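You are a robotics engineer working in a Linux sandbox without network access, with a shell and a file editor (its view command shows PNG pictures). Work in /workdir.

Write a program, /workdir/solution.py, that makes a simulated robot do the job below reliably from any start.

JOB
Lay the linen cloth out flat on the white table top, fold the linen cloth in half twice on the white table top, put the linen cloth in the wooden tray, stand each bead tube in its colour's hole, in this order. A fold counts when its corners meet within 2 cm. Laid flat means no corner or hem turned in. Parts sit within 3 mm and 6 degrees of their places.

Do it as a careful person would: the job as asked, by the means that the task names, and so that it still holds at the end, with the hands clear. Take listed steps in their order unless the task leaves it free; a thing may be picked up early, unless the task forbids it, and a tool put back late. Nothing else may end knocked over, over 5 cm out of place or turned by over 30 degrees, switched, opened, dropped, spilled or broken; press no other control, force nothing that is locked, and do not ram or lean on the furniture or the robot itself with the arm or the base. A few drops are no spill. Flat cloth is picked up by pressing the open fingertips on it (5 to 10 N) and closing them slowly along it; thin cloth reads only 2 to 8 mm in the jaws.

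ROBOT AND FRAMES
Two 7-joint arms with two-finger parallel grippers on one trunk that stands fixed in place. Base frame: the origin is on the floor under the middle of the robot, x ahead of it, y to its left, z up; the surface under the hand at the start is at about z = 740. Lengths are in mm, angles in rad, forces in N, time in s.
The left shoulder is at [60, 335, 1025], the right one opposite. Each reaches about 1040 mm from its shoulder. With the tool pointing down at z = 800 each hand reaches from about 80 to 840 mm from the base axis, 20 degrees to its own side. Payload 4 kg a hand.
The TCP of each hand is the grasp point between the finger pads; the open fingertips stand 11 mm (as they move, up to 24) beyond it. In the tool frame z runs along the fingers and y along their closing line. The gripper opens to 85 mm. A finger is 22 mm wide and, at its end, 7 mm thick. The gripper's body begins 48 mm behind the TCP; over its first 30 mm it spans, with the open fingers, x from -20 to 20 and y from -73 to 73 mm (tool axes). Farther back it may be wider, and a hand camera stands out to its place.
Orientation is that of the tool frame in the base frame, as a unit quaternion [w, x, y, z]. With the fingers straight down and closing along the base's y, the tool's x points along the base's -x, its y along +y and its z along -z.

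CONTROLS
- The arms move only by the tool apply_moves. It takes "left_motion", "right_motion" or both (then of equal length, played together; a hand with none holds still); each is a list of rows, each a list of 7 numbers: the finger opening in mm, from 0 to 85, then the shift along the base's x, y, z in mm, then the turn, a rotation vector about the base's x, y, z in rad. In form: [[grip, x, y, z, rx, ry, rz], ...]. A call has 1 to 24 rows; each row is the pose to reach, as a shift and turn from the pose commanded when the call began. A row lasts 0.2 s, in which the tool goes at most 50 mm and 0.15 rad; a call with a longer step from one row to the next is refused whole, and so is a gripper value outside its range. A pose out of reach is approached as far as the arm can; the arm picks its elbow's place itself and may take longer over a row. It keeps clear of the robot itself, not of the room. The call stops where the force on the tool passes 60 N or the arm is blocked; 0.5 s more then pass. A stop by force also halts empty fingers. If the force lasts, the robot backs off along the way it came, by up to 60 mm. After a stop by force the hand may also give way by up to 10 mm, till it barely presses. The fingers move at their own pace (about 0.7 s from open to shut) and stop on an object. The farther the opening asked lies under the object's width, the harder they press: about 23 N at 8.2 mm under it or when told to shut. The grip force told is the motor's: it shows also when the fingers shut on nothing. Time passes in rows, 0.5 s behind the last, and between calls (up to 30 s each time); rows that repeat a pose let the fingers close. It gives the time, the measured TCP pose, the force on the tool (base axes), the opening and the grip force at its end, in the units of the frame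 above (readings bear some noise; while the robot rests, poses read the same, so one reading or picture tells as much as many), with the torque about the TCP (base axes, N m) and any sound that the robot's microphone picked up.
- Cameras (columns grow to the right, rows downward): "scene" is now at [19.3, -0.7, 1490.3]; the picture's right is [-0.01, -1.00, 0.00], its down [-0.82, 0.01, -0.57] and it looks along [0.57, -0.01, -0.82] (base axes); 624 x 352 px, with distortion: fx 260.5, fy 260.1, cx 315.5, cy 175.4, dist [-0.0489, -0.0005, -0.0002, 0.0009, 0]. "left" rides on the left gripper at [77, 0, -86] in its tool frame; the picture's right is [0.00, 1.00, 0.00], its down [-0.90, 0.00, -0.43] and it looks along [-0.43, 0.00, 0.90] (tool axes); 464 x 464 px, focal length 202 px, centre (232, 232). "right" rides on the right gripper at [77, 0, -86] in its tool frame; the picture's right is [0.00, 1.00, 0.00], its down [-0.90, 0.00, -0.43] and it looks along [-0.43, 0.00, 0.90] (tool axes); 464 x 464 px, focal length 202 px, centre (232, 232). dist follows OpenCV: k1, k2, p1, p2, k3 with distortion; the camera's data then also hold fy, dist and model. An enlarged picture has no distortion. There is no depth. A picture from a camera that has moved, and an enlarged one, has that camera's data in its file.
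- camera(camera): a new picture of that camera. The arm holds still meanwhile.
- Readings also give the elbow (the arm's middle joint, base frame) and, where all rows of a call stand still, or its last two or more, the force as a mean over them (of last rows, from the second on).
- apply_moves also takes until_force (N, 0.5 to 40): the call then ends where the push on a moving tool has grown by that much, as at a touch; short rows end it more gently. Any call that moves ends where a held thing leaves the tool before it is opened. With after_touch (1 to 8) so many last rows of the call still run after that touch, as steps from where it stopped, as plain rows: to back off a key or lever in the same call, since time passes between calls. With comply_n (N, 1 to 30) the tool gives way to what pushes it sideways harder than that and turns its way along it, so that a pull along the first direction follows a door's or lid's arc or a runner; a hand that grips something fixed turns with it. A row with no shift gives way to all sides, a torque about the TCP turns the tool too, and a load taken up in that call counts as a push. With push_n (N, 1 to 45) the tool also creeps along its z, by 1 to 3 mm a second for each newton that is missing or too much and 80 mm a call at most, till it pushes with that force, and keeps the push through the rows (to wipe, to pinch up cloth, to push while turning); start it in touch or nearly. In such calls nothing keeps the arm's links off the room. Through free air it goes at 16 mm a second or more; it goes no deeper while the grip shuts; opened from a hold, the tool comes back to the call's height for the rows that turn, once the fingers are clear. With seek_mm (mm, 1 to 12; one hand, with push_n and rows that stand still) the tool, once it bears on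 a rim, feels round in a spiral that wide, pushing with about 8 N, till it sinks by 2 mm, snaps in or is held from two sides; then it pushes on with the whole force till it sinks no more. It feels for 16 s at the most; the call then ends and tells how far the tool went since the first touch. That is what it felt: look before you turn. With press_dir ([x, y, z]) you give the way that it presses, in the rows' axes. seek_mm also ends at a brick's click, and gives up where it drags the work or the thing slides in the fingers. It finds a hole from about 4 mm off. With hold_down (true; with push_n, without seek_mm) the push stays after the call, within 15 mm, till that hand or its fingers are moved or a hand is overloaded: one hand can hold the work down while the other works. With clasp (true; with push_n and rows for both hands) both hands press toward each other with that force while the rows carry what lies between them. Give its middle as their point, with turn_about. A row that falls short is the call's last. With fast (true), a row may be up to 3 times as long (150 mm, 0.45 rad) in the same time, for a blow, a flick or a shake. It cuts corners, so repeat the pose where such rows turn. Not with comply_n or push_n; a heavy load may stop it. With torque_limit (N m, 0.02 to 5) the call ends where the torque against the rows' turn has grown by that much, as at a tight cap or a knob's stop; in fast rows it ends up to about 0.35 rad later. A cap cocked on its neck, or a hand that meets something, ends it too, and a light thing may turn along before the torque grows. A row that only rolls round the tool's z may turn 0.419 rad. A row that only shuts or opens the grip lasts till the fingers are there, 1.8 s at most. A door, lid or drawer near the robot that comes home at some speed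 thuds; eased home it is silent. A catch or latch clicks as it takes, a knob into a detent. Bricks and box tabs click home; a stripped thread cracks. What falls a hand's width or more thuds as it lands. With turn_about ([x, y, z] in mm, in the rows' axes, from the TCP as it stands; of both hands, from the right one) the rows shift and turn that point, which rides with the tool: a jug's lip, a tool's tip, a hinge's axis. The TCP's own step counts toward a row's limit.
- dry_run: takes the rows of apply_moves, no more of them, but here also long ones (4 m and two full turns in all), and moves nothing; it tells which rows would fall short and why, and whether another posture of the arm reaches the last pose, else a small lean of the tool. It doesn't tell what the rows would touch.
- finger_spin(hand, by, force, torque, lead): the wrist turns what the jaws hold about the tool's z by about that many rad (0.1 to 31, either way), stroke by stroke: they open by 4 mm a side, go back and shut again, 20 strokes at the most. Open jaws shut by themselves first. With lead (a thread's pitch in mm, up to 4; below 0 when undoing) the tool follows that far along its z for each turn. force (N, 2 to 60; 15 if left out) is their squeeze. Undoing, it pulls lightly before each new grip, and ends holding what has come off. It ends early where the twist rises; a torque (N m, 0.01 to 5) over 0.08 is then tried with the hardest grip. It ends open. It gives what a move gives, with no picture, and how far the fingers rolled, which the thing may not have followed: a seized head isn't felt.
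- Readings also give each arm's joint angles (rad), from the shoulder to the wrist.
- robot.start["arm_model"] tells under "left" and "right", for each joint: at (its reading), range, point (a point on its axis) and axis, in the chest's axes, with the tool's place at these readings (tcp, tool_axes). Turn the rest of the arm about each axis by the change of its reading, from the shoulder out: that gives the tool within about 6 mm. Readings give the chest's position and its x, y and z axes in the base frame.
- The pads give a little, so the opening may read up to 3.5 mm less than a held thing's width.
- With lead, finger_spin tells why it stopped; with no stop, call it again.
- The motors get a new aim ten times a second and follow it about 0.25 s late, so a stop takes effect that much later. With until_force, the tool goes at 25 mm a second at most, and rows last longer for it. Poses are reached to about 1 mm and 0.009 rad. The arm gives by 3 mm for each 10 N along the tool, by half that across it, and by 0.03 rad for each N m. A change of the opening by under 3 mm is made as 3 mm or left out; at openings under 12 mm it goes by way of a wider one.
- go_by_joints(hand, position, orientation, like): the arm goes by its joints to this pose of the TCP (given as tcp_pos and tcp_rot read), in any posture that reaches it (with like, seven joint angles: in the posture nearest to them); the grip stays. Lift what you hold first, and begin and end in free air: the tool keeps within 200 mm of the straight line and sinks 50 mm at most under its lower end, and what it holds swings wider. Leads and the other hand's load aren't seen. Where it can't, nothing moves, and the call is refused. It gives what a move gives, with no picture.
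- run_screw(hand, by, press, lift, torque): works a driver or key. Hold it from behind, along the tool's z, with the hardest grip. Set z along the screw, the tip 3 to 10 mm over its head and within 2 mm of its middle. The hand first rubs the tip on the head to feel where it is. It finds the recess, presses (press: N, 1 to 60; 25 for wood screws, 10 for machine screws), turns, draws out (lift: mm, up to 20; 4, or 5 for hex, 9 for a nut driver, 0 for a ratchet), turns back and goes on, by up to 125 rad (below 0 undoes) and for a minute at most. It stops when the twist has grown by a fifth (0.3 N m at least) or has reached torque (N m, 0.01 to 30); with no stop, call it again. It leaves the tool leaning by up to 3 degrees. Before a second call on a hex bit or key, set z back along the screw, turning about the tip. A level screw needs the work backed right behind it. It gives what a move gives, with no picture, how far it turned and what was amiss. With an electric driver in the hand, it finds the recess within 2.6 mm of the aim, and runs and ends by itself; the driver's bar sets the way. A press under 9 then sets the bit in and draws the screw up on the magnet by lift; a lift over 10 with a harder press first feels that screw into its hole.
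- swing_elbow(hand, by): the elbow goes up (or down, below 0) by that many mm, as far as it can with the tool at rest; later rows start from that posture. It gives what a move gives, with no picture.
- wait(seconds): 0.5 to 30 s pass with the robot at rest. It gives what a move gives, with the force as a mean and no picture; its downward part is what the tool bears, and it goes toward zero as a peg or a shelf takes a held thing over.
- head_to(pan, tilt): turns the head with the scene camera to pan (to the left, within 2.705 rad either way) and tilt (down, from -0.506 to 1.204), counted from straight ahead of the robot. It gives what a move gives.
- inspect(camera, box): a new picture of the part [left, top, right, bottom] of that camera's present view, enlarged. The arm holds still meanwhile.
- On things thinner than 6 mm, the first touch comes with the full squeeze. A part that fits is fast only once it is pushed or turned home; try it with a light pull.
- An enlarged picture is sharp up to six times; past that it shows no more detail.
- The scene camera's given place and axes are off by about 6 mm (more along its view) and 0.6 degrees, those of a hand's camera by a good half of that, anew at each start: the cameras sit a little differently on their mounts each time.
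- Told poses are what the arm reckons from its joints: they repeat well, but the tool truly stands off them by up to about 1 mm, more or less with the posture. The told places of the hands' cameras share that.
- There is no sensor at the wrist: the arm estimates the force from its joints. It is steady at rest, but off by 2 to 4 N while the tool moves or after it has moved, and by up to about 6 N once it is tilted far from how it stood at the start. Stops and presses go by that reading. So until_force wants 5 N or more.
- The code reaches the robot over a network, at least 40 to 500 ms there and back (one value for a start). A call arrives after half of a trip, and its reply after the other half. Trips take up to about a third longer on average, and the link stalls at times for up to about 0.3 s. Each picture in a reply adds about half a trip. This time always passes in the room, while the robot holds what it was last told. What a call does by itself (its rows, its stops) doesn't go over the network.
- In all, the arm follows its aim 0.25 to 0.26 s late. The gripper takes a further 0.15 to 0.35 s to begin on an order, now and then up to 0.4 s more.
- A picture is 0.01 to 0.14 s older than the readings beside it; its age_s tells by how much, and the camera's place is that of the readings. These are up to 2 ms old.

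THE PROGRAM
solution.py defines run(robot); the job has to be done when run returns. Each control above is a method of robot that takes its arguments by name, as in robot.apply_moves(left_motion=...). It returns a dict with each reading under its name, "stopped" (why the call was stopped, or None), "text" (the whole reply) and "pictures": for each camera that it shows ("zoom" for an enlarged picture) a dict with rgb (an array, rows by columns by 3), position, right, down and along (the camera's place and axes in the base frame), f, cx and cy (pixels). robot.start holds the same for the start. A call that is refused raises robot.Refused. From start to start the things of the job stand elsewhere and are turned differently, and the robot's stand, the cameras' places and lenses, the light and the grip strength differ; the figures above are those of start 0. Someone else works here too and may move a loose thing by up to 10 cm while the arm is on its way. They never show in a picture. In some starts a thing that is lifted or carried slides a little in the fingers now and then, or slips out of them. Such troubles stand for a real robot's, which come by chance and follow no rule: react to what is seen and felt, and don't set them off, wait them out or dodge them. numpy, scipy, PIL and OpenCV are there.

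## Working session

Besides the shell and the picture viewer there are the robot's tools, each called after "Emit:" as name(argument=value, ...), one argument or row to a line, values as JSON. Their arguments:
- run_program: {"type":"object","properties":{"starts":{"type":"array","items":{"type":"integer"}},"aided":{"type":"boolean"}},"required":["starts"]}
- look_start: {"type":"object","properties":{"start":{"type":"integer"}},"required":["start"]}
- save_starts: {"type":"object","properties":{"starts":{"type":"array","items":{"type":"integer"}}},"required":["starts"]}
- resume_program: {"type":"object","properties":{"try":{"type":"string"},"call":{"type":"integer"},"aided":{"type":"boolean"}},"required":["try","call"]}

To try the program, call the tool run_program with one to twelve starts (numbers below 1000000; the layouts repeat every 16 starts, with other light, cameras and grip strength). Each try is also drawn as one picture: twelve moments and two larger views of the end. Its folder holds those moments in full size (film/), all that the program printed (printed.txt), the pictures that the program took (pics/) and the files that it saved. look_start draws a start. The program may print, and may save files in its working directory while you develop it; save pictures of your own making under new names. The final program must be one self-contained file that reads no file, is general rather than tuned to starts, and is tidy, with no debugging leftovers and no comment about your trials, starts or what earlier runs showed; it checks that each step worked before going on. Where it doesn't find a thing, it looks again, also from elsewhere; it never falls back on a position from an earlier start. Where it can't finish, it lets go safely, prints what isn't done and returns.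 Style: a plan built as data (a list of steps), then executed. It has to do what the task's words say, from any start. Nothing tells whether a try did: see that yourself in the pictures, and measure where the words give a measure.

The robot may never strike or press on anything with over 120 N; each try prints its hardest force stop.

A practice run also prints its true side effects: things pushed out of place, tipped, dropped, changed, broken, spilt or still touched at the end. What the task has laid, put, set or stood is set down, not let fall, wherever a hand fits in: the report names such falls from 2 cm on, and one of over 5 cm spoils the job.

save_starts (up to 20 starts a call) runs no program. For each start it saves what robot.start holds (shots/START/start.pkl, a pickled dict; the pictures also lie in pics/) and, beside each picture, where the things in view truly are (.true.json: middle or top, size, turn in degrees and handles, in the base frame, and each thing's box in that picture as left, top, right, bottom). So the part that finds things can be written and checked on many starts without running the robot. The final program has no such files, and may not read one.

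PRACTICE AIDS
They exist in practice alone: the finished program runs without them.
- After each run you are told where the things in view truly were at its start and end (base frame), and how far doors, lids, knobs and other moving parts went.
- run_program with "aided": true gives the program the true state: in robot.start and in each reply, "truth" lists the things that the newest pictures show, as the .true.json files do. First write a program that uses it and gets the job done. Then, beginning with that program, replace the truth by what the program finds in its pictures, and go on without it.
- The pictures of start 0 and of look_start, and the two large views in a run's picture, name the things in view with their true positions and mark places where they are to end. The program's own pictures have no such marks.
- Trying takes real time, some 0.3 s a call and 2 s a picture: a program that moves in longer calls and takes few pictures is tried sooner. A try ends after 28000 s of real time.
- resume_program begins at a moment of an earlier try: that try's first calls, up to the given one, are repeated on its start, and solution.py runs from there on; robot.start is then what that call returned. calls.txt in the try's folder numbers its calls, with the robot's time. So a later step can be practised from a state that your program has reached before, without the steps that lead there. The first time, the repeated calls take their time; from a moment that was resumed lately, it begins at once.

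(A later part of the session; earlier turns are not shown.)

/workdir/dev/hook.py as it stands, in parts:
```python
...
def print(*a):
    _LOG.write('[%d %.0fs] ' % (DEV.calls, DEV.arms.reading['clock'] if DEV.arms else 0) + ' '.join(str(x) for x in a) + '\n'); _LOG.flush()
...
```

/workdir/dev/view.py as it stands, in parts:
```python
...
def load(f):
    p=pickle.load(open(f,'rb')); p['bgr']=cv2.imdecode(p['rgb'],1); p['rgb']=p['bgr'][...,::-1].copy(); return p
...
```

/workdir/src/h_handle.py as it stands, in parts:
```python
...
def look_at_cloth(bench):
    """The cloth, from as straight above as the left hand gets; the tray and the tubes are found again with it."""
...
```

```bash
cd /workdir; cat src/j_folds.py src/l_plan.py
```

```text
# ---------------------------------------------------------------- folding the cloth
# Each fold: both hands pinch up a ridge along the fold's line, check that the cloth lies out equally far on
# either side of it, hang it in front of the table, and draw it onto the top over the edge.

RIDGE_OPENING = 62.
RIDGE_HEIGHT = 52.
HANG = (CLOTH_SIDE - RIDGE_OPENING) / 2
EDGE_LAY = ((-50, HANG - 45), (10, 55), (80, 35), (150, 16))       # depth and height of the hands
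HALF_SIDE = CLOTH_SIDE / 2


def facing(corners):
    """The way from the near side of a frame into it."""
    return left_of(unit(corners[1] - corners[0]))


def folded_frame(bench, width):
    """The frame of the folded cloth, if it is this wide, half its side deep, and trim."""
    cloth = bench.cloth or look_at_cloth(bench)
    corners = cloth.frame(bench.to_fold)
    sides = np.linalg.norm(np.roll(corners, -1, 0) - corners, axis=1)
    over = sides - (width, HALF_SIDE) * 2
    print("  frame", sides, "fill %.2f" % (cloth.area / polygon_area(corners)), "skew %.1f" % ((corners[2] + corners[3] - corners[0] - corners[1]) / 2 @ left_of(facing(corners))), dists())  #D
    if over.max() > 20 or over.min() < -.1 * width - 8 or abs(cloth.area / polygon_area(corners) - 1) > .07:
        raise Spoiled("the fold is not trim")
    bench.to_fold = facing(corners)
    return corners


def skirts(bench, pose, inward):
    """How far the cloth lies out to the left and to the right of the ridge, beside the hand that holds it up."""
    ticks, rows = np.arange(40., 150.), np.arange(6., 34., 3.)
    places = pose.tip[:2] + rows[:, None, None] * inward + np.array([1, -1])[:, None, None, None] * ticks[:, None] * left_of(inward)
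    view = bench.arms.close_view(pose.hand, at_height(places.reshape(-1, 2), TABLE_Z))
    masks = [cloth_mask(view.sample(at_height(side, TABLE_Z + 2))) for side in places]
    return np.array([np.median((mask * ticks).max(1)) for mask in masks])


def raise_ridge(bench, poses, force, checkers):
    """Pinch up the ridge and hold it taut; gives the poses, and how unevenly the cloth lies out from it."""
    arms = bench.arms
    across = unit((poses[1].tip - poses[0].tip)[:2])
    arms.travel(*map(hover, poses), opening=RIDGE_OPENING)
    if not pinch(bench, poses, RIDGE_OPENING, force):
        return poses, np.inf
    poses = [pose.shifted(-2 * SIDE[pose.hand] * across, TABLE_Z + RIDGE_HEIGHT) for pose in poses]
    arms.move(poses, step=15)
    seen = np.array([skirts(bench, pose, SIDE[pose.hand] * across) for pose in poses if pose.hand in checkers])
    tent(bench, poses, seen)  #D
    thick = max(map(arms.gap, HANDS)) - 5.5
    return poses, max(np.abs(seen[:, 0] - seen[:, 1]).max(), 1.3 * (seen.max() - 92), 8 + 5 * thick if thick > 0 else 0)


def lay_over_edge(bench, hands_at, middle, swing, across):
    """Lay the ridge's cloth down doubled; hands_at gives the poses for a place, a height and a swing."""
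    arms, table = bench.arms, bench.table
    front = table.point(across, EDGE_LAY[0][0])
    aloft = [hands_at(middle + share * (front - middle), HANG + 25, share * swing) for share in np.linspace(0, 1, 7)]
    arms.move(*aloft, aloft[-1], aloft[-1], step=35)
    low = [hands_at(table.point(across, depth), height, swing) for depth, height in EDGE_LAY]
    arms.move(*low, step=22)
    arms.move(*[low[-1]] * 3, opening=30)
    beyond = EDGE_LAY[-1][0] + RIDGE_OPENING / 2
    arms.move(hands_at(table.point(across, beyond + 10), 12, swing), hands_at(table.point(across, beyond + 20), 72, swing), step=15)
    bench.to_fold = table.back


def tolerance(bench, name):
    """How unevenly a ridge may lie: little at first, more after each one that had to be let go."""
    return min(7 + 2 * bench.setbacks[name], 15)


def first_ridge(bench, cloth):
    """The poses that pinch the flat cloth's middle line at its left and right sides, or None."""
    corners = cloth.frame(bench.table.back)
    ends = (corners[0] + corners[3]) / 2, (corners[1] + corners[2]) / 2
    poses = []
    for hand, end, other in zip(HANDS, ends, ends[::-1]):
        inward = unit(other - end)
        options = pinch_options(bench, hand, end + 18 * inward, bearing(inward), RIDGE_OPENING, 0.)
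        if not options:
            return None
        pose = options[0][1]
        poses.append(pose.shifted(np.clip(50 * pose.lean @ inward, -4, 6) * inward))
    return poses if clearance(*poses, RIDGE_OPENING) > 14 else None


def fold_in_half(bench):
    arms, table = bench.arms, bench.table
    poses = bench.cloth and first_ridge(bench, bench.cloth)
    if not poses:
        raise Spoiled("the cloth has to be laid flat again")
    poses, uneven = raise_ridge(bench, poses, 12, HANDS)
    if uneven > tolerance(bench, "first ridge"):
        bench.setbacks["first ridge"] += 1
        arms.move([pose.at(z=TABLE_Z + 14) for pose in poses], step=12)
        press_open(arms, dict.fromkeys(HANDS, np.zeros(2)), RIDGE_OPENING + 10)
        raise Spoiled("the ridge did not run along the cloth's middle")
    middle = (poses[0].tip + poses[1].tip)[:2] / 2

    def hands_at(place, height, swing):
        return [pose.swung(swing).at(place + turned(pose.tip[:2] - middle, swing), TABLE_Z + height).within() for pose in poses]

    lay_over_edge(bench, hands_at, middle, wrap(bearing(table.right) - bearing(poses[1].tip - poses[0].tip)), bench.lane())
    folded_frame(bench, CLOTH_SIDE)


def close_pair(middle, way, z, span):
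    """Both hands close together on a ridge along this way, the left ahead, leaning apart and as the arms' reach asks."""
    def pair(extra):
        return [Pose(hand, at_height(middle + SIDE[hand] * way * span / 2, z), bearing(way), (lean + extra) * way)
                for hand, lean in zip(HANDS, (-.2, .5))]
    return min(map(pair, np.arange(0, .36, .05)), key=lambda poses: max(FULL_REACH - 10, *(pose.reach for pose in poses)))


def second_ridge(bench, corners, reach=FULL_REACH):
    """The poses that pinch the doubled cloth across its middle, at its hems and at its fold, or None."""
    way, hem = facing(corners), (corners[0] + corners[1]) / 2
    first, last = 23., np.clip(((corners[2] + corners[3]) / 2 - hem) @ way - 19, 118, 125)
    poses = close_pair(hem + way * (first + last) / 2, way, TABLE_Z, last - first)
    return poses if all(pose.reach < reach and bench.has_room(pose, RIDGE_OPENING) for pose in poses) else None


def turn_doubled(bench, corners):
    """Turn and shift the doubled cloth on the table, by its two ends, till both hands can get at its middle."""
    table, middle, moves = bench.table, corners.mean(0), []
    for angle in np.arange(0, 1.6, .13):
        for place in (table.point(across, depth) for across in range(130, 250, 10) for depth in range(110, 190, 10)):
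            moved = place + turned(corners - middle, angle)
            if np.all(table.holds(moved, 4)) and bench.tray.distance((moved + np.roll(moved, 1, 0) * [[[0]], [[1]]]) / [[[1]], [[2]]]).min() > 10:
                moves.append((angle + norm(place - middle) / 150, angle, place, moved))
    angle, place = next(((angle, place) for _, angle, place, moved in sorted(moves, key=lambda move: move[0])
                         if second_ridge(bench, moved, FULL_REACH - 12)), (None, None))
    if angle is None:
        raise Spoiled("there is no place where both hands get at the doubled cloth")
    print("  turn %.2f" % angle, table.place(middle), table.place(place))  #D
    shares, paths = np.linspace(0, 1, 7), []
    for hand, end in zip(HANDS, ((corners[0] + corners[3]) / 2, (corners[1] + corners[2]) / 2)):
        spoke = end - middle - 24 * unit(end - middle)
        places = [middle + share * (place - middle) + turned(spoke * (1 + .03 * share), share * angle) for share in shares]
        options = ([upright(hand, p, TABLE_Z, outward(hand, end) + twist + share * angle).within(700) for p, share in zip(places, shares)]
                   for twist in sorted(np.arange(-2.2, 1.3, .2), key=lambda twist: abs(twist + angle / 2)))
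        paths.append(next((path for path in options if all(bench.has_room(pose, 0) for pose in path)), None))
    if None in paths:
        raise Spoiled("there is no room to turn the doubled cloth")
    wipe(bench, *map(list, zip(*paths)), step=10.)
    bench.to_fold = turned(bench.to_fold, angle)


def draw_out_ends(bench, corners):
    """Stroke both ends of the doubled cloth outward, so that it lies at its full length."""
    along = unit(corners[1] - corners[0])
    slack = CLOTH_SIDE - norm(corners[1] + corners[2] - corners[0] - corners[3]) / 2
    for way, hem, fold in ((-along, corners[0], corners[3]), (along, corners[1], corners[2])):
        stroke(bench, .6 * hem + .4 * fold - 30 * way, (slack / 2 + 8) * way)


def fold_in_half_again(bench):
    arms, table = bench.arms, bench.table
    for _ in range(4):
        corners = folded_frame(bench, CLOTH_SIDE)
        poses = second_ridge(bench, corners)
        if poses is None:
            turn_doubled(bench, corners)
        elif norm(corners[1] + corners[2] - corners[0] - corners[3]) / 2 < CLOTH_SIDE - 8:
            draw_out_ends(bench, corners)
        else:
            break
    else:
        raise Spoiled("the doubled cloth does not lie ready")
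    poses, uneven = raise_ridge(bench, poses, 14, ["right"])
    if uneven > tolerance(bench, "second ridge"):
        bench.setbacks["second ridge"] += 1
        low = [pose.at(z=TABLE_Z + 16) for pose in poses]
        arms.move(low, step=12)
        release(arms, low, 50)
        along = unit(corners[1] - corners[0])
        draw_out_ends(bench, corners + 22 * np.array([1, -1, -1, 1])[:, None] * along)
        raise Trouble("the ridge did not run across the cloth's middle")
    way, span = facing(corners), norm(poses[0].tip - poses[1].tip)
    swing = wrap(bearing(-table.right) - bearing(way))

    def hands_at(place, height, swing):
        return [pose.within() for pose in close_pair(place, turned(way, swing), TABLE_Z + height, span)]

    def strain(across):
        poses = [pose for depth in (0, 70, 130, 190) for pose in hands_at(table.point(across, depth), 12, swing)]
        return sum(norm(pose.lean) + 5 * (not bench.has_room(pose, 30)) for pose in poses) + abs(across - 175) / 500

    across = min(np.arange(100, bench.free_width(230) - 85, 5), key=strain, default=100)
    lay_over_edge(bench, hands_at, (poses[0].tip + poses[1].tip)[:2] / 2, swing, across)
    folded_frame(bench, HALF_SIDE)


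# ---------------------------------------------------------------- putting the cloth in the tray

CARRY_OPENING, CARRY_INSET = 58., 22.
CARRY_HEIGHT = TABLE_Z + 168
TRAY_LAY = ((-135, CARRY_HEIGHT), (-135, 841), (-70, 820), (-20, 795), (32, 775), (32, 759))       # along the well, and z


def tray_stations(tray, pose, forward, way):
    """The hand's way into the well, the cloth trailing over the rim."""
    swung = pose.swung(wrap(bearing(way) - bearing(forward)))
    return [swung.at(tray.middle + along * way, z) for along, z in TRAY_LAY]


def choose_carry(bench, corners):
    """The pose that pinches the folded cloth at its last fold, and the way along which it is drawn into the well."""
    tray, forward = bench.tray, left_of(unit(corners[2] - corners[3]))
    p, options = (corners[2] + corners[3]) / 2 - CARRY_INSET * forward, []
    for way in heading(bearing(tray.to_rack) + np.arange(4) * np.pi / 2).T:
        crowd = sum(np.all(np.abs(turned(tube - tray.middle, -bearing(way)) + (125, 0)) < (70, 105)) for tube in bench.tubes.values())
        for hand in HANDS:
            for yaw in bearing(forward) + np.array([-1, 1]) * np.pi / 2:
                for lean in np.arange(-.6, .61, .05):
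                    pose = Pose(hand, at_height(p - np.clip(50 * lean, -8, 8) * -heading(yaw), TABLE_Z), yaw, lean * heading(yaw))
                    stations = tray_stations(tray, pose, forward, way)
                    beyond = max(station.reach for station in stations) - FULL_REACH
                    twists = np.array([pose.twist, stations[0].twist, stations[-1].twist])
                    if pose.reach < FULL_REACH and beyond < 90 and np.abs(twists).max() < 2.25:
                        cost = abs(lean) + max(beyond, 0) / 80 + .15 * np.ptp(twists) + 2 * crowd + .25 * (way @ tray.to_rack < -.5)
                        options.append((cost, pose, way))
    for _, pose, way in sorted(options, key=lambda option: option[0]):
        if bench.has_room(pose, CARRY_OPENING) and bench.has_room(tray_stations(tray, pose, forward, way)[-1].within(), 10):
            return pose, forward, way
    raise Trouble("no hand gets from the cloth to the tray")


def put_in_tray(bench):
    arms = bench.arms
    pose, forward, way = choose_carry(bench, folded_frame(bench, HALF_SIDE))
    hand = pose.hand
    print("  carry", hand, pose.lean, "twist %.1f" % pose.twist, bench.tray.to_rack @ way)  #D
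    arms.park(*(other for other in HANDS if other != hand))
    arms.travel(hover(pose), opening=CARRY_OPENING)
    if not pinch(bench, [pose], CARRY_OPENING, 12):
        raise Trouble("the pinch came up empty")
    arms.move(pose.at(z=CARRY_HEIGHT).within(), step=25)
    for _ in range(3):
        stations = [station.within() for station in tray_stations(bench.tray, pose, forward, way)]
        arms.move(stations[0], step=30)
        print("  aloft", dists())  #D
        tray = bench.tray_in(arms.view(hand)) or bench.tray_in(arms.close_view("scene", around(bench.tray.rack, RACK_Z, 230)))
        moved = tray and max(norm(tray.middle - bench.tray.middle), norm(tray.rack - bench.tray.rack))
        print("  tray moved", moved)  #D
        if not moved or moved < 8:
            break
        way, bench.tray = turned(way, bearing(tray.to_rack) - bearing(bench.tray.to_rack)), tray
    arms.move(*stations, step=18)
    press_open(arms, {hand: 20 * way}, 40)
    cloth = look_at_cloth(bench)
    print("  in tray", bench.tray.inside(cloth.outline).min(), cloth.area / HALF_SIDE ** 2, bench.tray.place(cloth.middle), dists(), DEV.truth['linen cloth']['top_z'])  #D
    if bench.tray.inside(cloth.outline).min() < -25:
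        raise Spoiled("the cloth does not lie in the tray")


# ---------------------------------------------------------------- the plan

def take_hands_clear(bench):
    for hand in sorted(HANDS, key=lambda hand: -bench.arms.pose(hand).tip[2]):
        try:
            bench.arms.park(hand)
        except Trouble:
            bench.arms.reset(hand)


def recover(bench):
    """Set down what the hands hold and take them clear of the work."""
    arms = bench.arms
    bench.cloth = None
    holds_tube = arms.opening[TUBE_HAND] == TUBE_GRIP and arms.gap(TUBE_HAND) > 16
    for action in (set_tube_down if holds_tube else set_cloth_down, take_hands_clear):
        for _ in range(2):
            try:
                action(bench)
                break
            except Trouble as trouble:
                print(f"While letting go: {trouble}.")


@dataclass
class Step:
    name: str
    action: Callable
    tries: int = 4


LAY_FLAT = Step("lay the cloth flat", lay_flat, 2)
PLAN = [
    Step("find the white table top", find_the_table, 2),
    Step("calibrate the right hand's camera", partial(calibrate_hand_camera, hand="right")),
    Step("calibrate the head's camera", calibrate_head_camera),
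    Step("calibrate the left hand's camera", partial(calibrate_hand_camera, hand="left")),
    Step("measure the table", measure_table),
    LAY_FLAT,
    Step("fold the cloth in half", fold_in_half, 8),
    Step("fold the cloth in half again", fold_in_half_again, 8),
    Step("put the cloth in the tray", put_in_tray),
    *(Step(f"stand the {colour} tube in its hole", partial(stand_tube, colour=colour), 5) for colour in HUES),
    Step("take the hands clear", take_hands_clear),
]


def run(robot):
    bench, index = Bench(robot), 0
    while index < len(PLAN):
        step = PLAN[index]
        try:
            print("STEP", step.name)  #D
            step.action(bench)
            index += 1
        except Trouble as trouble:
            print(f"Could not {step.name}: {trouble}.")
            recover(bench)
            bench.setbacks[step.name] += 1
            if bench.setbacks[step.name] >= step.tries:
                print("Not done: " + "; ".join(later.name for later in PLAN[index:-1]) + ".")
                return
            if isinstance(trouble, Spoiled):
                index = PLAN.index(LAY_FLAT)
    print("All steps are done.")
```

```bash
cd /workdir; cat src/d_things.py src/e_outline.py src/k_tubes.py
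```

```text
# ---------------------------------------------------------------- finding the table, the tray and the tubes

def find_table(view):
    """The bright rectangle of the table's size whose edges stand out best."""
    step, half = 4., 700.
    middle = np.array([650., 0.])
    image, places = view.from_above(middle, half, TABLE_Z, step)
    seen = view.shows(at_height(places, TABLE_Z))
    light = np.where(seen, np.minimum(image.min(2), 1.1), np.nan).astype(np.float32)
    wide, deep = (int(round(size / step / 2)) for size in TABLE_SIZE)
    centre = (half / step, half / step)
    best = (0., None)
    for degrees in np.arange(-89, 90, 1.):
        spun = cv2.warpAffine(light, cv2.getRotationMatrix2D(centre, -degrees, 1), light.shape, borderValue=np.nan)
        score = 0
        for axis, offset, window in ((0, deep, (2 * wide, 1)), (1, wide, (1, 2 * deep))):
            rise = np.clip(np.nan_to_num(np.roll(spun, -1, axis) - np.roll(spun, 1, axis)), -.15, .15)
            rise, slack = cv2.blur(rise, window), np.ones((3, 3), np.uint8)
            score = score + np.roll(cv2.dilate(rise, slack), offset, axis) + np.roll(cv2.dilate(-rise, slack), -offset, axis)
        score = cv2.GaussianBlur(score * cv2.blur(np.nan_to_num(spun), (2 * wide, 2 * deep)), (0, 0), 1)
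        if score.max() > best[0]:
            depth, leftward = np.array(np.unravel_index(score.argmax(), score.shape)) * step - half
            back = heading(np.radians(degrees))
            corner = middle + (depth - TABLE_SIZE[1] / 2) * back + (leftward + TABLE_SIZE[0] / 2) * left_of(back)
            best = (score.max(), Table(corner, back))
    return best[1] if best[0] > .2 else None


def refine_table(view, table):
    """The table again, from a near view of its front and left edges."""
    lines = []
    offsets = np.arange(-30, 30, .5)
    for along, inward in ((table.right, table.back), (table.back, table.right)):
        feet = table.corner + np.arange(35, 420, 4)[:, None] * along
        points = feet[:, None] + offsets[:, None] * inward
        light = view.sample(at_height(points, TABLE_Z)).min(2)
        rise = gaussian_filter1d(light, 2, axis=1, order=1)
        edge = rise.argmax(1)
        good = view.shows(at_height(points, TABLE_Z)).all(1) & (rise.max(1) > .03) & (light[:, -8:].min(1) > .6)
        if good.sum() < 20:
            return table
        lines.append(fit_line(points[np.arange(len(feet)), edge][good]))
    back = unit(left_of(lines[0][1]) + lines[1][1])
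    if abs(lines[0][1] @ lines[1][1]) > .04 or back @ table.back < .995:
        return table
    return Table(meeting((lines[0][0], -left_of(back)), (lines[1][0], back)), back)


def find_rings(view, middle, half):
    """The middle of each coloured ring of the rack that shows well."""
    image, places = view.from_above(middle, half, RACK_Z)
    inner, outer = RING_RADII
    radius = np.hypot(*np.mgrid[-24:25, -24:25])
    band, beside = (radius > inner) & (radius < outer), (radius < inner - 1) | (radius > outer + 1) & (radius < outer + 4)
    pattern = (band / band.sum() - beside / beside.sum()).astype(np.float32)
    rings = {}
    for colour, hue in HUES.items():
        match = cv2.filter2D(tint(image, hue), -1, pattern)
        if match.max() < .07:
            continue
        guess = places[np.unravel_index(match.argmax(), match.shape)]
        rim = rim_points(view, guess, RACK_Z, (outer - 3.5, outer + 3.5), hue, np.linspace(0, 2 * np.pi, 72, endpoint=False))
        if len(rim) >= 30:
            centre, size, share = fit_circle(rim, guess, outer)
            if abs(size - outer) < 1.5 and share * len(rim) >= 26:
                rings[colour] = centre
    return rings


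def find_tray(view, middle, half):
    """The tray, from the row of rings on its rack."""
    rings = find_rings(view, middle, half)
    if len(rings) < 2:
        return None
    rank, seen = np.array([rank_of(colour) for colour in rings]), np.array(list(rings.values()))
    row = unit((rank - rank.mean()) @ seen)
    rack = seen.mean(0) - rank.mean() * HOLE_PITCH * row
    if np.abs(rack + rank[:, None] * HOLE_PITCH * row - seen).max() > 4:
        return None
    return Tray(rack - HOLES_FROM_TRAY * left_of(row), left_of(row))


def find_wood(view, table):
    """The middle of the largest patch of wood on the table."""
    image, places = view.from_above(table.middle, 480, RACK_Z, 3.)
    patches = blobs(opened(tint(image, WOOD_HUE, 11) > .2, 5) & table.holds(places, -10), places)
    if not patches or len(patches[0]) * 9 < .15 * np.prod(TRAY_SIZE):
        return None
    return np.array(cv2.minAreaRect(patches[0].astype(np.float32))[0], float)


def spot_cap(view, colour, middle, half, allowed=None, z=CAP_Z):
    """Roughly where a cap of this colour is: the best round spot of its size, or None."""
    image, places = view.from_above(middle, half, z, 1.5)
    radius = np.hypot(*np.mgrid[-12:13, -12:13]) * 1.5
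    x, y = np.mgrid[-12:13, -12:13]
    away = unit(middle - view.position[:2])
    inside = radius < CAP_RADIUS - 1
    around = (radius > CAP_RADIUS + 1) & (radius < CAP_RADIUS + 6) & (x * away[0] + y * away[1] > -5)
    match = cv2.filter2D(tint(image, HUES[colour], 16), -1, (inside / inside.sum() - around / around.sum()).astype(np.float32))
    if allowed is not None:
        match = match * allowed(places)
    return places[np.unravel_index(match.argmax(), match.shape)] if match.max() > .11 else None


def measure_cap(view, colour, guess, z=CAP_Z):
    """Middle and radius of a cap's top at this height, from the part of its rim that faces away from the camera."""
    away = guess - view.position[:2]
    spread = 1.7 if norm(away) > CAP_RADIUS else np.pi
    for _ in range(2):
        rim = rim_points(view, guess, z, (CAP_RADIUS - 4.5, CAP_RADIUS + 4.5), HUES[colour],
                         bearing(away) + np.linspace(-spread, spread, 60))
        if len(rim) < 24:
            return None
        guess, radius, share = fit_circle(rim, guess, CAP_RADIUS)
    return (guess, radius) if share > .55 else None


# ---------------------------------------------------------------- finding the cloth

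@dataclass
class Corner:
    """A convex corner of the cloth's outline."""
    index: int          # of its point on the outline
    point: np.ndarray
    tip: np.ndarray     # where its two edges would meet
    inward: np.ndarray
    angle: float        # between its edges, in degrees
    legs: tuple         # how far each edge runs straight

    @property
    def blunt(self):
        return norm(self.tip - self.point)

    @property
    def likeness(self):
        """How much it looks like one of the cloth's own four corners, from 0 to 1."""
        return float(np.exp(-((self.angle - 88) / 17) ** 2 - (max(self.blunt - 3, 0) / 4) ** 2) * min(min(self.legs) / 45, 1))


class Cloth:
    """The cloth as it lies: its outline, anticlockwise with a point every mm, and the outline's corners."""

    def __init__(self, outline):
        self.outline = outline
        self.area = polygon_area(outline)
        self.middle = (outline.mean(0) + np.array(cv2.minAreaRect(outline.astype(np.float32))[0])) / 2
        before, after = outline - np.roll(outline, 10, 0), np.roll(outline, -10, 0) - outline
        bend = np.arctan2(cross(before, after), (before * after).sum(1))
        sharpest = (bend > .45) & (bend >= maximum_filter1d(bend, 25, mode="wrap"))
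        self.corners = [self.corner_at(index) for index in np.flatnonzero(sharpest)]

    def depth_of(self, p):
        """How far a point lies inside the outline; below zero outside."""
        return cv2.pointPolygonTest(self.outline.astype(np.float32), (float(p[0]), float(p[1])), True)

    def stretch(self, start, end):
        """The points of the outline from one index on to another."""
        return self.outline[(start + np.arange((end - start) % len(self.outline) + 1)) % len(self.outline)]

    def corner_at(self, index):
        lines, legs = [], []
        for way in (-1, 1):
            edge = self.outline[(index + way * np.arange(4, 300)) % len(self.outline)]
            leg = next((k for k in range(12, len(edge), 3) if np.abs(sag(edge[:k])).max() > 1.5 + .02 * k), len(edge))
            lines.append(fit_line(edge[:min(leg - 2, 36)]))
            legs.append(leg + 2)
        point, tip = self.outline[index], meeting(*lines)
        angle = np.degrees(np.arccos(np.clip(lines[0][1] @ lines[1][1], -1, 1)))
        inward = unit(lines[0][1] + lines[1][1] + .05 * left_of(lines[1][1]))
        return Corner(index, point, tip if norm(tip - point) < 40 else point - 40 * inward, inward, angle, tuple(legs))

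    def four_corners(self):
        """The four points of the outline that span the largest quadrilateral, anticlockwise, as indices."""
        count = len(self.outline)
        box = cv2.boxPoints(cv2.minAreaRect(self.outline.astype(np.float32)))
        picks = sorted(int(np.linalg.norm(self.outline - p, axis=1).argmin()) for p in box)
        for k in list(range(4)) * 2:
            a, b = picks[k - 1], picks[(k + 1) % 4]
            picks[k] = (a + int(np.argmin(sag(self.stretch(a, b))))) % count
        return picks

    def is_open(self):
        """Whether all four of its own corners lie out, however wavy it is between them."""
        picks = self.four_corners()
        sides = np.linalg.norm(self.outline[picks] - self.outline[np.roll(picks, 1)], axis=1)
        return self.area > .72 * CLOTH_SIDE ** 2 and sides.min() > 220 and sides.max() < CLOTH_SIDE + 20 \
            and all(corner.blunt < 9 and 40 < corner.angle < 120 for corner in map(self.corner_at, picks))

    def frame(self, way):
        """Where the lines of its four sides meet, facing this way: near left, near right, far right, far left."""
        picks = self.four_corners()
        sides = [self.stretch(picks[k], picks[(k + 1) % 4]) for k in range(4)]
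        if min(map(len, sides)) < 30:
            raise Spoiled("the cloth does not show four sides")
        lines = [fit_line(side[len(side) // 12:-len(side) // 12]) for side in sides]
        near = int(np.argmax([left_of(direction) @ way for _, direction in lines]))
        return np.array([meeting(lines[(near + k - 1) % 4], lines[(near + k) % 4]) for k in range(4)])

    def flaw(self):
        """What keeps it from lying flat, or None."""
        picks = self.four_corners()
        points = self.outline[picks]
        sides = np.linalg.norm(points - np.roll(points, 1, 0), axis=1)
        if self.area < .93 * CLOTH_SIDE ** 2 or sides.min() < CLOTH_SIDE - 18:
            return "it is not spread out"
        if max(np.abs(sag(self.stretch(picks[k - 1], picks[k]))).max() for k in range(4)) > 13:
            return "a hem is turned in"
        if any(corner.blunt > 5 or not 70 < corner.angle < 106 for corner in map(self.corner_at, picks)):
            return "a corner is turned in"
        return None


def sag(points):
    """How far each point lies to the left of the chord from the first to the last."""
    return cross(unit(points[-1] - points[0]), points - points[0])


def find_cloth(view, middle, half, table=None, z=TABLE_Z + 1):
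    """The largest patch of the cloth's colour round the middle, as it shows against the table top."""
    step = 1. if half > 150 else .5
    image, places = view.from_above(middle, half, z, step)
    mask = closed(cloth_mask(image), 3)
    if table is not None:
        mask &= table.holds(places, -NEIGHBOUR_GAP)
    contours = cv2.findContours(mask, cv2.RETR_EXTERNAL, cv2.CHAIN_APPROX_NONE)[0]
    if not contours or max(map(cv2.contourArea, contours)) * step ** 2 < 1500:
        return None
    columns, rows = max(contours, key=cv2.contourArea)[:, 0].T
    points = gaussian_filter1d(places[rows, columns], 1 / step, axis=0, mode="wrap")
    if cross(points, np.roll(points, -1, 0)).sum() < 0:
        points = points[::-1]
    points = np.vstack([points, points[:1]])
    run = np.concatenate([[0], np.cumsum(np.linalg.norm(np.diff(points, axis=0), axis=1))])
    return Cloth(np.stack([np.interp(np.arange(0, run[-1]), run, column) for column in points.T], 1))


# ---------------------------------------------------------------- the bead tubes

TUBE_HAND = "right"
HOLD_HEIGHT = 44.       # above the tube's foot
CARRY_CLEARANCE = 7.
TUBE_GRIP = 10.


def tube_pose(bench, p, foot_z, lean, opening):
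    """A pose that holds a tube standing here, with that lean and with room for the fingers."""
    out = outward(TUBE_HAND, p)
    for twist in sorted(np.arange(-1.4, 1.5, .2), key=abs):
        pose = holding(p, foot_z, out + twist, lean)
        if pose.at(z=850).reach < FULL_REACH + 15 and bench.has_room(pose, opening, 2.):
            return pose
    return None


def holding(p, foot_z, yaw, lean):
    pose = Pose(TUBE_HAND, at_height(p, foot_z + HOLD_HEIGHT), yaw, lean * heading(yaw))
    return replace(pose, tip=pose.tip + 9 * pose.axes[:, 2])


def see_cap(bench, colour, p, z=CAP_Z, half=45.):
    """Middle of the cap near p, if an upright tube's cap is there at this height."""
    view = bench.arms.close_view(TUBE_HAND, around(p, z, half + 10))
    guess = spot_cap(view, colour, p, half, z=z)
    cap = None if guess is None else measure_cap(view, colour, guess, z)
    print("cap", colour, cap and (cap[0] - p, round(cap[1], 2)))  #D
    return cap[0] if cap and abs(cap[1] - CAP_RADIUS) < 1. else None


def route(bench, start, goal):
    """A way for a tube's foot that keeps low over the open table, as points with their heights."""
    cell = 10.
    grid = np.stack(np.meshgrid(*(np.arange(-20, size + 21, cell) for size in TABLE_SIZE), indexing="ij"), -1)
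    places = bench.table.point(grid[..., :1], grid[..., 1:])
    over_well = bench.tray.inside(places) > -18
    floor = np.maximum(bench.top_at(places, 27.), np.where(over_well, RACK_Z, TABLE_Z))
    toll = 1 + (floor - TABLE_Z) / 7 + 6 * over_well + 12 * ~bench.table.holds(places, 22) \
        + 30 * (np.linalg.norm(places - SHOULDER[TUBE_HAND][:2], axis=-1) > max(norm(p - SHOULDER[TUBE_HAND][:2]) for p in (start, goal)) + 25)
    first, last = (np.unravel_index(np.linalg.norm(places - p, axis=-1).argmin(), floor.shape) for p in (start, goal))
    came_from, queue = {}, [(0., last, last)]
    while first not in came_from:
        cost, here, before = heapq.heappop(queue)
        if here not in came_from:
            came_from[here] = before
            for dx, dy in np.ndindex(3, 3):
                there = (here[0] + dx - 1, here[1] + dy - 1)
                if 0 <= there[0] < floor.shape[0] and 0 <= there[1] < floor.shape[1]:
                    heapq.heappush(queue, (cost + toll[there] * np.hypot(dx - 1, dy - 1), there, here))
    cells = [first]
    while cells[-1] != last:
        cells.append(came_from[cells[-1]])
    points = gaussian_filter1d(np.array([start, *(places[c] for c in cells), goal]), 1, axis=0, mode="nearest")
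    points[0], points[-1] = start, goal
    heights = maximum_filter1d([floor[c] for c in (first, *cells, last)], 3) + CARRY_CLEARANCE
    return np.column_stack([points, heights])[sorted({*range(0, len(points), 2), len(points) - 1})]


def pick_tube(bench, colour):
    """Take the standing tube in the fingers; gives where it stands."""
    arms = bench.arms
    tube = bench.tubes.pop(colour, None)
    if tube is None:
        tube = bench.search(partial(bench.tube_in, colour=colour))
    if tube is None:
        raise Trouble(f"the {colour} tube was not found")
    needs = [level_pose(TUBE_HAND, p, CAP_Z, outward(TUBE_HAND, p)) for p in (tube, bench.tray.hole(colour))]
    if None in needs:
        raise Trouble(f"the {colour} tube is out of reach")
    lean = max(norm(pose.lean) for pose in needs)
    arms.travel(holding(tube, TABLE_Z + 60, outward(TUBE_HAND, tube), lean), opening=60)
    tube = see_cap(bench, colour, tube)
    if tube is None:
        raise Trouble(f"the {colour} tube does not stand where it was seen")
    pose = tube_pose(bench, tube, TABLE_Z, lean, 44) or tube_pose(bench, tube, TABLE_Z, lean + .3, 36)
    if pose is None:
        raise Trouble(f"there is no room for the fingers round the {colour} tube")
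    arms.move(*[pose.at(z=CAP_Z + 14)] * 2, opening=44)
    if arms.move(pose, until_force=7):
        raise Trouble(f"the fingers met something beside the {colour} tube")
    arms.grip([TUBE_HAND], TUBE_GRIP)
    if not 16 < arms.gap(TUBE_HAND) < 28:
        raise Trouble(f"the fingers did not get the {colour} tube")
    return tube


def carry_tube(bench, start, goal):
    """Take the held tube, low over the table, to just above the goal."""
    now = bench.arms.pose(TUBE_HAND)
    lean = norm(now.lean)
    end = tube_pose(bench, goal, HOLE_FLOOR_Z, lean, 34) or holding(goal, HOLE_FLOOR_Z, outward(TUBE_HAND, goal), lean)
    way = route(bench, start, goal)
    twists = np.linspace(now.twist, end.twist, len(way))
    bench.arms.move(*(holding(p, p[2], outward(TUBE_HAND, p) + twist, lean) for p, twist in zip(way, twists)), step=32)


def set_tube_down(bench):
    """Lower the held tube till it stands, and let go of it."""
    arms = bench.arms
    now = arms.pose(TUBE_HAND)
    arms.move(now.at(z=TABLE_Z + HOLD_HEIGHT - 14), step=5, until_force=6)
    arms.grip([TUBE_HAND], 40)
    arms.rise([TUBE_HAND], 60)


def free_spot(bench, near):
    """The nearest place on the table, off the lane, with room all round for the fingers."""
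    places = bench.table.point(*np.mgrid[400:TABLE_SIZE[0] - 50:10, 50:TABLE_SIZE[1] - 50:10].reshape(2, -1, 1))
    free = (bench.top_at(places, 55.) == 0) & (bench.tray.distance(places) > 0)
    reach = np.linalg.norm(places - SHOULDER[TUBE_HAND][:2], axis=1)
    return places[np.argmin(np.linalg.norm(places - near, axis=1) + 3 * np.maximum(reach - 690, 0) + 1000 * ~free)]


def clear_lane(bench):
    """Stand the tubes that are in the cloth's way aside. True if there were any."""
    limit = bench.lane() + CLOTH_SIDE / 2 + 50, 470
    in_way = [colour for colour, tube in bench.tubes.items() if np.all(bench.table.place(tube) < limit)]
    for colour in in_way:
        bench.arms.park("left")
        tube = pick_tube(bench, colour)
        spot = free_spot(bench, tube)
        carry_tube(bench, tube, spot)
        set_tube_down(bench)
        bench.tubes[colour] = spot
    return bool(in_way)


def stand_tube(bench, colour):
    arms = bench.arms
    bench.placed.discard(colour)
    bench.look_over()
    tube = pick_tube(bench, colour)
    for _ in range(3):
        hole = bench.tray.hole(colour)
        carry_tube(bench, tube, hole)
        tube, now = hole, arms.pose(TUBE_HAND)
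        ring = find_rings(arms.close_view(TUBE_HAND, around(hole, RACK_Z, 50)), hole, 45).get(colour)
        print("ring", None if ring is None else ring - hole)  #D
        if ring is not None:
            break
        bench.tray = bench.tray_in(arms.view(TUBE_HAND)) or bench.tray_in(arms.view("scene")) or bench.tray
    else:
        raise Trouble(f"the {colour} hole was not seen")
    seated = holding(ring, HOLE_FLOOR_Z, now.yaw, norm(now.lean))
    arms.move(*[hover(seated, RACK_Z - HOLE_FLOOR_Z + 6)] * 2)
    arms.move(hover(seated, -3), step=5, until_force=6)
    print("down", arms.pose(TUBE_HAND).tip - seated.tip)  #D
    if arms.pose(TUBE_HAND).tip[2] > seated.tip[2] + 12:
        arms.rows({TUBE_HAND: [[TUBE_GRIP, 0, 0, 0, 0, 0, 0]] * 3}, push_n=9, seek_mm=6, press_dir=DOWN, until_force=40)
        print("seek", arms.pose(TUBE_HAND).tip - seated.tip)  #D
    arms.grip([TUBE_HAND], 36)
    arms.rise([TUBE_HAND], 50)
    cap = see_cap(bench, colour, ring, HOLE_FLOOR_Z + TUBE_HEIGHT)
    if cap is None or norm(cap - ring) > 3.5:
        raise Trouble(f"the {colour} tube does not sit in its hole")
    bench.placed.add(colour)
```

```bash
cd /workdir; cat dev/hook.py dev/mk.sh dev/b2.sh dev/brief.sh; cat /tmp/exp.py; nproc; ls runs | tail -5
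```

```text
# ======== development hooks
import pickle, sys, traceback
np.set_printoptions(precision=1, suppress=True, linewidth=200, legacy='1.25')
_LOG = open('log.txt', 'w'); _say = print
class Cap(BaseException): pass
class DEV: cap = 1000; n = 0; calls = 0; truth = {}; arms = None; raw = []
def print(*a):
    _LOG.write('[%d %.0fs] ' % (DEV.calls, DEV.arms.reading['clock'] if DEV.arms else 0) + ' '.join(str(x) for x in a) + '\n'); _LOG.flush()
def _note(o):
    if 'truth' in o:
        DEV.raw = o['truth']
        for t in o['truth']: DEV.truth[t['name'] + ('' if 'centre' in t else ' top')] = t
_call = Arms.call
def _dev_call(self, control, **kw):
    if DEV.arms is None: _note(self.robot.start)
    DEV.arms = self; DEV.calls += 1
    if self.reading['clock'] > DEV.cap: print('CAP'); raise Cap()
    o = _call(self, control, **kw); _note(o)
    if o.get('stopped') and 'until_force' not in kw: print('STOPPED', o['stopped'])
    if control == 'apply_moves' and 'short' in o['text']: print('SHORT', [l for l in o['text'].split('\n') if 'short' in l])
    if control in ('camera', 'inspect'):
        p = o['pictures']['zoom' if control == 'inspect' else kw['camera']]; q = dict(p); DEV.n += 1
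        q['rgb'] = cv2.imencode('.png', p['rgb'][..., ::-1])[1]; q['truth'] = DEV.raw; q['camera'] = kw['camera']; q['mount'] = self.mounts[kw['camera']]
        q['read'] = {k: v for k, v in self.reading.items() if k not in ('pictures', 'truth', 'text', 'arm_model')}
        f = sys._getframe(1)
        while f.f_code.co_name in ('view', 'close_view', 'search', '<lambda>', 'find', '<listcomp>'): f = f.f_back
        pickle.dump(q, open('d%03d_%s.pkl' % (DEV.calls, f.f_code.co_name), 'wb'))
    return o
Arms.call = _dev_call
def true_corners(): return np.array(DEV.truth['linen cloth']['own_corners'])
def attempt(f, *a):
    try: return f(*a)
    except Trouble as e: print('TROUBLE', f.__name__, a[1:], e)
    except Exception: print(traceback.format_exc())
def report(bench, cloth, holds=None, what=None):
    C = true_corners(); T = bench.table
    if not holds:
        print('STATE', 'area', round(cloth.area / CLOTH_SIDE ** 2, 2), 'open', DEV.truth['linen cloth']['lies_open'], (cloth.flaw() or 'FLAT') if cloth.area > .8 * CLOTH_SIDE ** 2 else '', np.round(np.c_[T.place(C), C[:, 2] - 740]).astype(int).tolist())
    else:
        print('  ACT', {None: 'kite', 1: 'away', -1: 'toward'}[what], *['%s c%d@%d a%d l%.2f lean%.1f' % (h.pose.hand[0], np.linalg.norm(C[:, :2] - h.corner.point, axis=1).argmin(), np.linalg.norm(C[:, :2] - h.corner.point, axis=1).min(), h.corner.angle, h.corner.likeness, norm(h.pose.lean)) for h in holds], 'L%d' % norm(holds[0].corner.point - holds[-1].corner.point))
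def look_away(b): b.arms.robot.head_to(pan=-2.6, tilt=-.4)
def variant():
    k=int(open('/tmp/count').read()); open('/tmp/count','w').write(str(k+1)); return k
def rel(b):
    C=true_corners(); return np.round(np.c_[b.table.place(C),C[:,2]-740]).astype(int).tolist()
def dists():
    C=true_corners(); return {'%d%d'%(i,j):int(round(norm(C[i]-C[j]))) for i in range(4) for j in range(i) if norm(C[i]-C[j])<90}
def tent(b,poses,seen):
    m=(poses[0].tip+poses[1].tip)[:2]/2; a=unit(poses[1].tip-poses[0].tip)[:2]; C=true_corners()[:,:2]-m
    print('  tent',[b.arms.gap(h) for h in HANDS],'seen',seen.tolist(),'true',C@left_of(a),C@a)
def quick(robot):
    b=Bench(robot); b.arms.call('camera',camera='scene'); t=DEV.truth['white table top top']; y=np.radians(t['yaw']); back=heading(y+np.pi/2)
    b.table=Table(np.array(t['top'][:2])+340*left_of(back)-312.5*back,back)
    top=np.array(DEV.truth['wooden tray top']['top'][:2]); c=DEV.truth['wooden tray']; mid=np.array(c['centre'][:2])
    u=max((heading(np.radians(c['yaw'])+k*np.pi/2) for k in range(4)),key=lambda u:u@(mid-top)); b.tray=Tray((top+mid-25*u)/2,u); b.to_fold=back
    return b
def peek(b,p,hand='left',yaw=None,lean=.9,r=45):
    yaw=outward(hand,p) if yaw is None else yaw
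    pose=Pose(hand,at_height(p,750),yaw,lean*heading(yaw)); pose=replace(pose,tip=pose.tip-pose.axes@[40,0,110])
    b.arms.travel(pose,opening=85,height=820); b.arms.close_view(hand,around(p,750,r))
def snap(b,p=None,r=190):
    b.arms.head=b.arms.head or b.arms.robot.camera(camera='scene')['pictures']['scene']
    b.arms.close_view('scene',around(b.table.point(145,130) if p is None else p,780,r))
    if max(abs(true_corners()[:,2]-740))<500: print('  ',[b.arms.gap(h) for h in HANDS],rel(b))
def verdict(b,tag):
    c=look_at_cloth(b,true_corners()[:,:2].mean(0)*.5+.5*np.array(DEV.truth['linen cloth']['centre'][:2]),150); C=true_corners()
    print('RESULT',tag,'MAX',round(max(norm(x-y) for x in C for y in C)),rel(b),'top',DEV.truth['linen cloth']['top_z']-740,'open',DEV.truth['linen cloth']['lies_open']); return c
_run=run
def run(robot):
    try: (globals().get('exp') or _run)(robot)
    except Cap: pass
    except Exception: print(traceback.format_exc())
cd /workdir; cat src/[a-z]_*.py dev/hook.py /tmp/exp.py > solution.py && python3 -m py_compile solution.py
sh /workdir/dev/brief.sh $1 'STATE|ACT|TROUBLE|DONE|Error|stroke|Could|CAP' 60 | sed -E 's/ l[01]\.[0-9]+//g; s/ lean[0-9.]*//g; s/stroke [^|]*\|/s/g; s/ L[0-9]*\|/|/g; s/ l\|/|/g; s/ lea?\|/|/g'
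# brief.sh RUN [pattern]
for d in $(ls -d /workdir/runs/$1_start* | sort -t t -k3 -n); do echo "== ${d##*start}: $(grep -E "${2:-.}" $d/log.txt | sed -E 's/^\[([0-9]+) [0-9]+s\] +//; s/\[\[.*//; s/it is not spread out//; s/STATE +area [0-9.]+ open/->/; s/ACT //; s/ lean0.0//g' | cut -c1-${3:-110} | tr '\n' '|')"; done
def exp(robot):
    DEV.cap=450
    b=Bench(robot)
    for st in PLAN[:6]: st.action(b)
    print('DONE')
2
043_start5
043_start6
043_start7
043_start8
043_start9
```

```bash
cd /workdir; grep -vE 'cap |ring|down' runs/030_start1/log.txt | cut -c1-220 | tail -42; python3 - <<'E'
import pickle,glob
f=sorted(glob.glob('/workdir/runs/030_start1/d*look_at_cloth.pkl'))[-1]
q=pickle.load(open(f,'rb'))
for t in q['truth']:
    if 'cloth' in t['name']: print(t)
E
grep -B2 -A6 -E "shake" runs/043_start11/log.txt | cut -c1-160 | head -50
```

```text
[89 214s]   stroke left [265.9  44.7] 34
[96 230s] STATE area 0.94 open 0.95 FLAT [[329, 63, 1], [285, 329, 5], [18, 292, 1], [61, 34, 1]]
[96 230s] STEP fold the cloth in half
[100 248s] pinched [('left', 3.0), ('right', 2.3)]
[103 249s]   tent [2.7, 2.3] seen [[88.0, 79.5], [84.0, 86.0]] true [-88.1  85.3  91.7 -76.6] [ 134.1  131.1 -138.  -135.2]
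[106 257s] Could not fold the cloth in half: the ridge did not run along the cloth's middle.
[108 266s] STEP lay the cloth flat
[111 270s] STATE area 0.77 open 0.77  [[317, 68, 1], [272, 322, 5], [24, 253, 2], [51, 70, 1]]
[112 270s]   ACT away l c2@2 a90 l0.98 lean0.0 r c1@1 a89 l1.00 lean0.3 L257
[118 284s] pinched [('left', 1.9), ('right', 1.5)]
[120 289s] span 213 [1.9, 1.5]
[127 306s] STATE area 0.87 open 0.89 it is not spread out [[303, 62, 1], [290, 326, 3], [37, 324, 1], [31, 63, 1]]
[127 306s]   stroke left [ 58.  298.3] 20
[130 314s]   stroke left [268.7 303.4] 20
[133 321s]   stroke left [55.2 84.9] 16
[136 329s]   stroke left [280.3  84. ] 12
[143 344s] STATE area 0.95 open 0.95 FLAT [[306, 61, 1], [300, 336, 4], [29, 331, 1], [30, 67, 1]]
[143 344s] STEP fold the cloth in half
[147 362s] pinched [('left', 2.3), ('right', 2.3)]
[150 363s]   tent [2.3, 2.3] seen [[82.0, 83.0], [82.0, 86.5]] true [-85.5  89.5  86.8 -82.2] [ 135.9  133.6 -136.4 -137.1]
[158 385s] STATE area 0.45 open 0.46  [[297, 47, 1], [299, 54, 1], [23, 53, 5], [23, 53, 6]]
[158 385s]   frame [273.4 128.3 278.4 123.1] fill 1.00 skew 1.3 {'10': 7, '32': 1}
[158 385s] STEP fold the cloth in half again
[158 385s]   frame [273.4 128.3 278.4 123.1] fill 1.00 skew 1.3 {'10': 7, '32': 1}
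[162 403s] pinched [('left', 2.7), ('right', 4.2)]
[164 404s]   tent [2.7, 4.2] seen [[90.0, 93.5]] true [ 83.   85.  -89.9 -87.9] [85.6 79.6 67.1 67.1]
[172 428s] STATE area 0.24 open 0.24  [[251, 56, 5], [235, 49, 3], [231, 48, 7], [226, 49, 7]]
[172 428s]   frame [139.7 141.3 129.2 134.6] fill 1.00 skew 7.1 {'10': 18, '20': 22, '21': 6, '30': 26, '31': 10, '32': 5}
[172 428s] STEP put the cloth in the tray
[172 428s]   frame [139.7 141.3 129.2 134.6] fill 1.00 skew 7.1 {'10': 18, '20': 22, '21': 6, '30': 26, '31': 10, '32': 5}
[172 428s]   carry right [0. 0.] twist 0.7 1.0449850755399045e-16
[177 449s] pinched [('right', 2.7)]
[179 455s]   aloft {'10': 15, '20': 36, '21': 24, '30': 44, '31': 30, '32': 13}
[180 455s]   tray moved 0.4660671008864368
[187 474s] STATE area 0.25 open 0.25  [[526, 81, 11], [511, 79, 12], [508, 87, 14], [495, 83, 12]]
[187 474s]   in tray 6.79618658841251 1.0135475335430852 [3.  3.3] {'10': 15, '20': 19, '21': 9, '30': 31, '31': 16, '32': 14} 777.0
[187 474s] STEP stand the orange tube in its hole
[201 499s] STEP stand the green tube in its hole
[215 522s] STEP stand the blue tube in its hole
[229 548s] STEP stand the pink tube in its hole
[243 574s] STEP take the hands clear
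[244 578s] All steps are done.
{'name': 'linen cloth', 'centre': [480.0, -67.0, 752.0], 'corners': [[391.0, -31.0, 757.0], [438.0, -159.0, 751.0], [565.0, -108.0, 750.0], [514.0, 6.0, 765.0]], 'top_z': 777.0, 'own_corners': [[438.0, -159.0, 751.0], [436.0, -144.0, 752.0], [444.0, -141.0, 754.0], [440.0, -128.0, 752.0]], 'lies_open': 0.25}
[98 260s] pinched [('left', 1.9)]
[106 282s] STATE area 0.58 open 0.57  [[184, 278, 2], [149, 94, 18], [186, 254, 3], [178, 428, 14]]
[106 282s]   ACT shake left [151.6 149.3]
[110 294s] pinched [('left', 0.0)]
[113 301s] pinched [('left', 0.0)]
[117 310s] STATE area 0.58 open 0.58  [[184, 278, 1], [147, 94, 19], [186, 255, 2], [178, 428, 14]]
[118 310s]   ACT toward l c1@5 a84 l0.43 lean0.0 r c0@100 a118 l0.04 lean0.2 L270
[124 325s] pinched [('left', 2.4), ('right', 2.9)]
[126 332s] span 208 [2.4, 2.9]
--
[156 409s] pinched [('left', 1.9)]
[166 437s] STATE area 0.36 open 0.38  [[170, 433, 1], [203, 256, 6], [66, 91, 20], [158, 250, 1]]
[166 437s]   ACT shake left [104.9 157.2]
[170 454s] CAP
```

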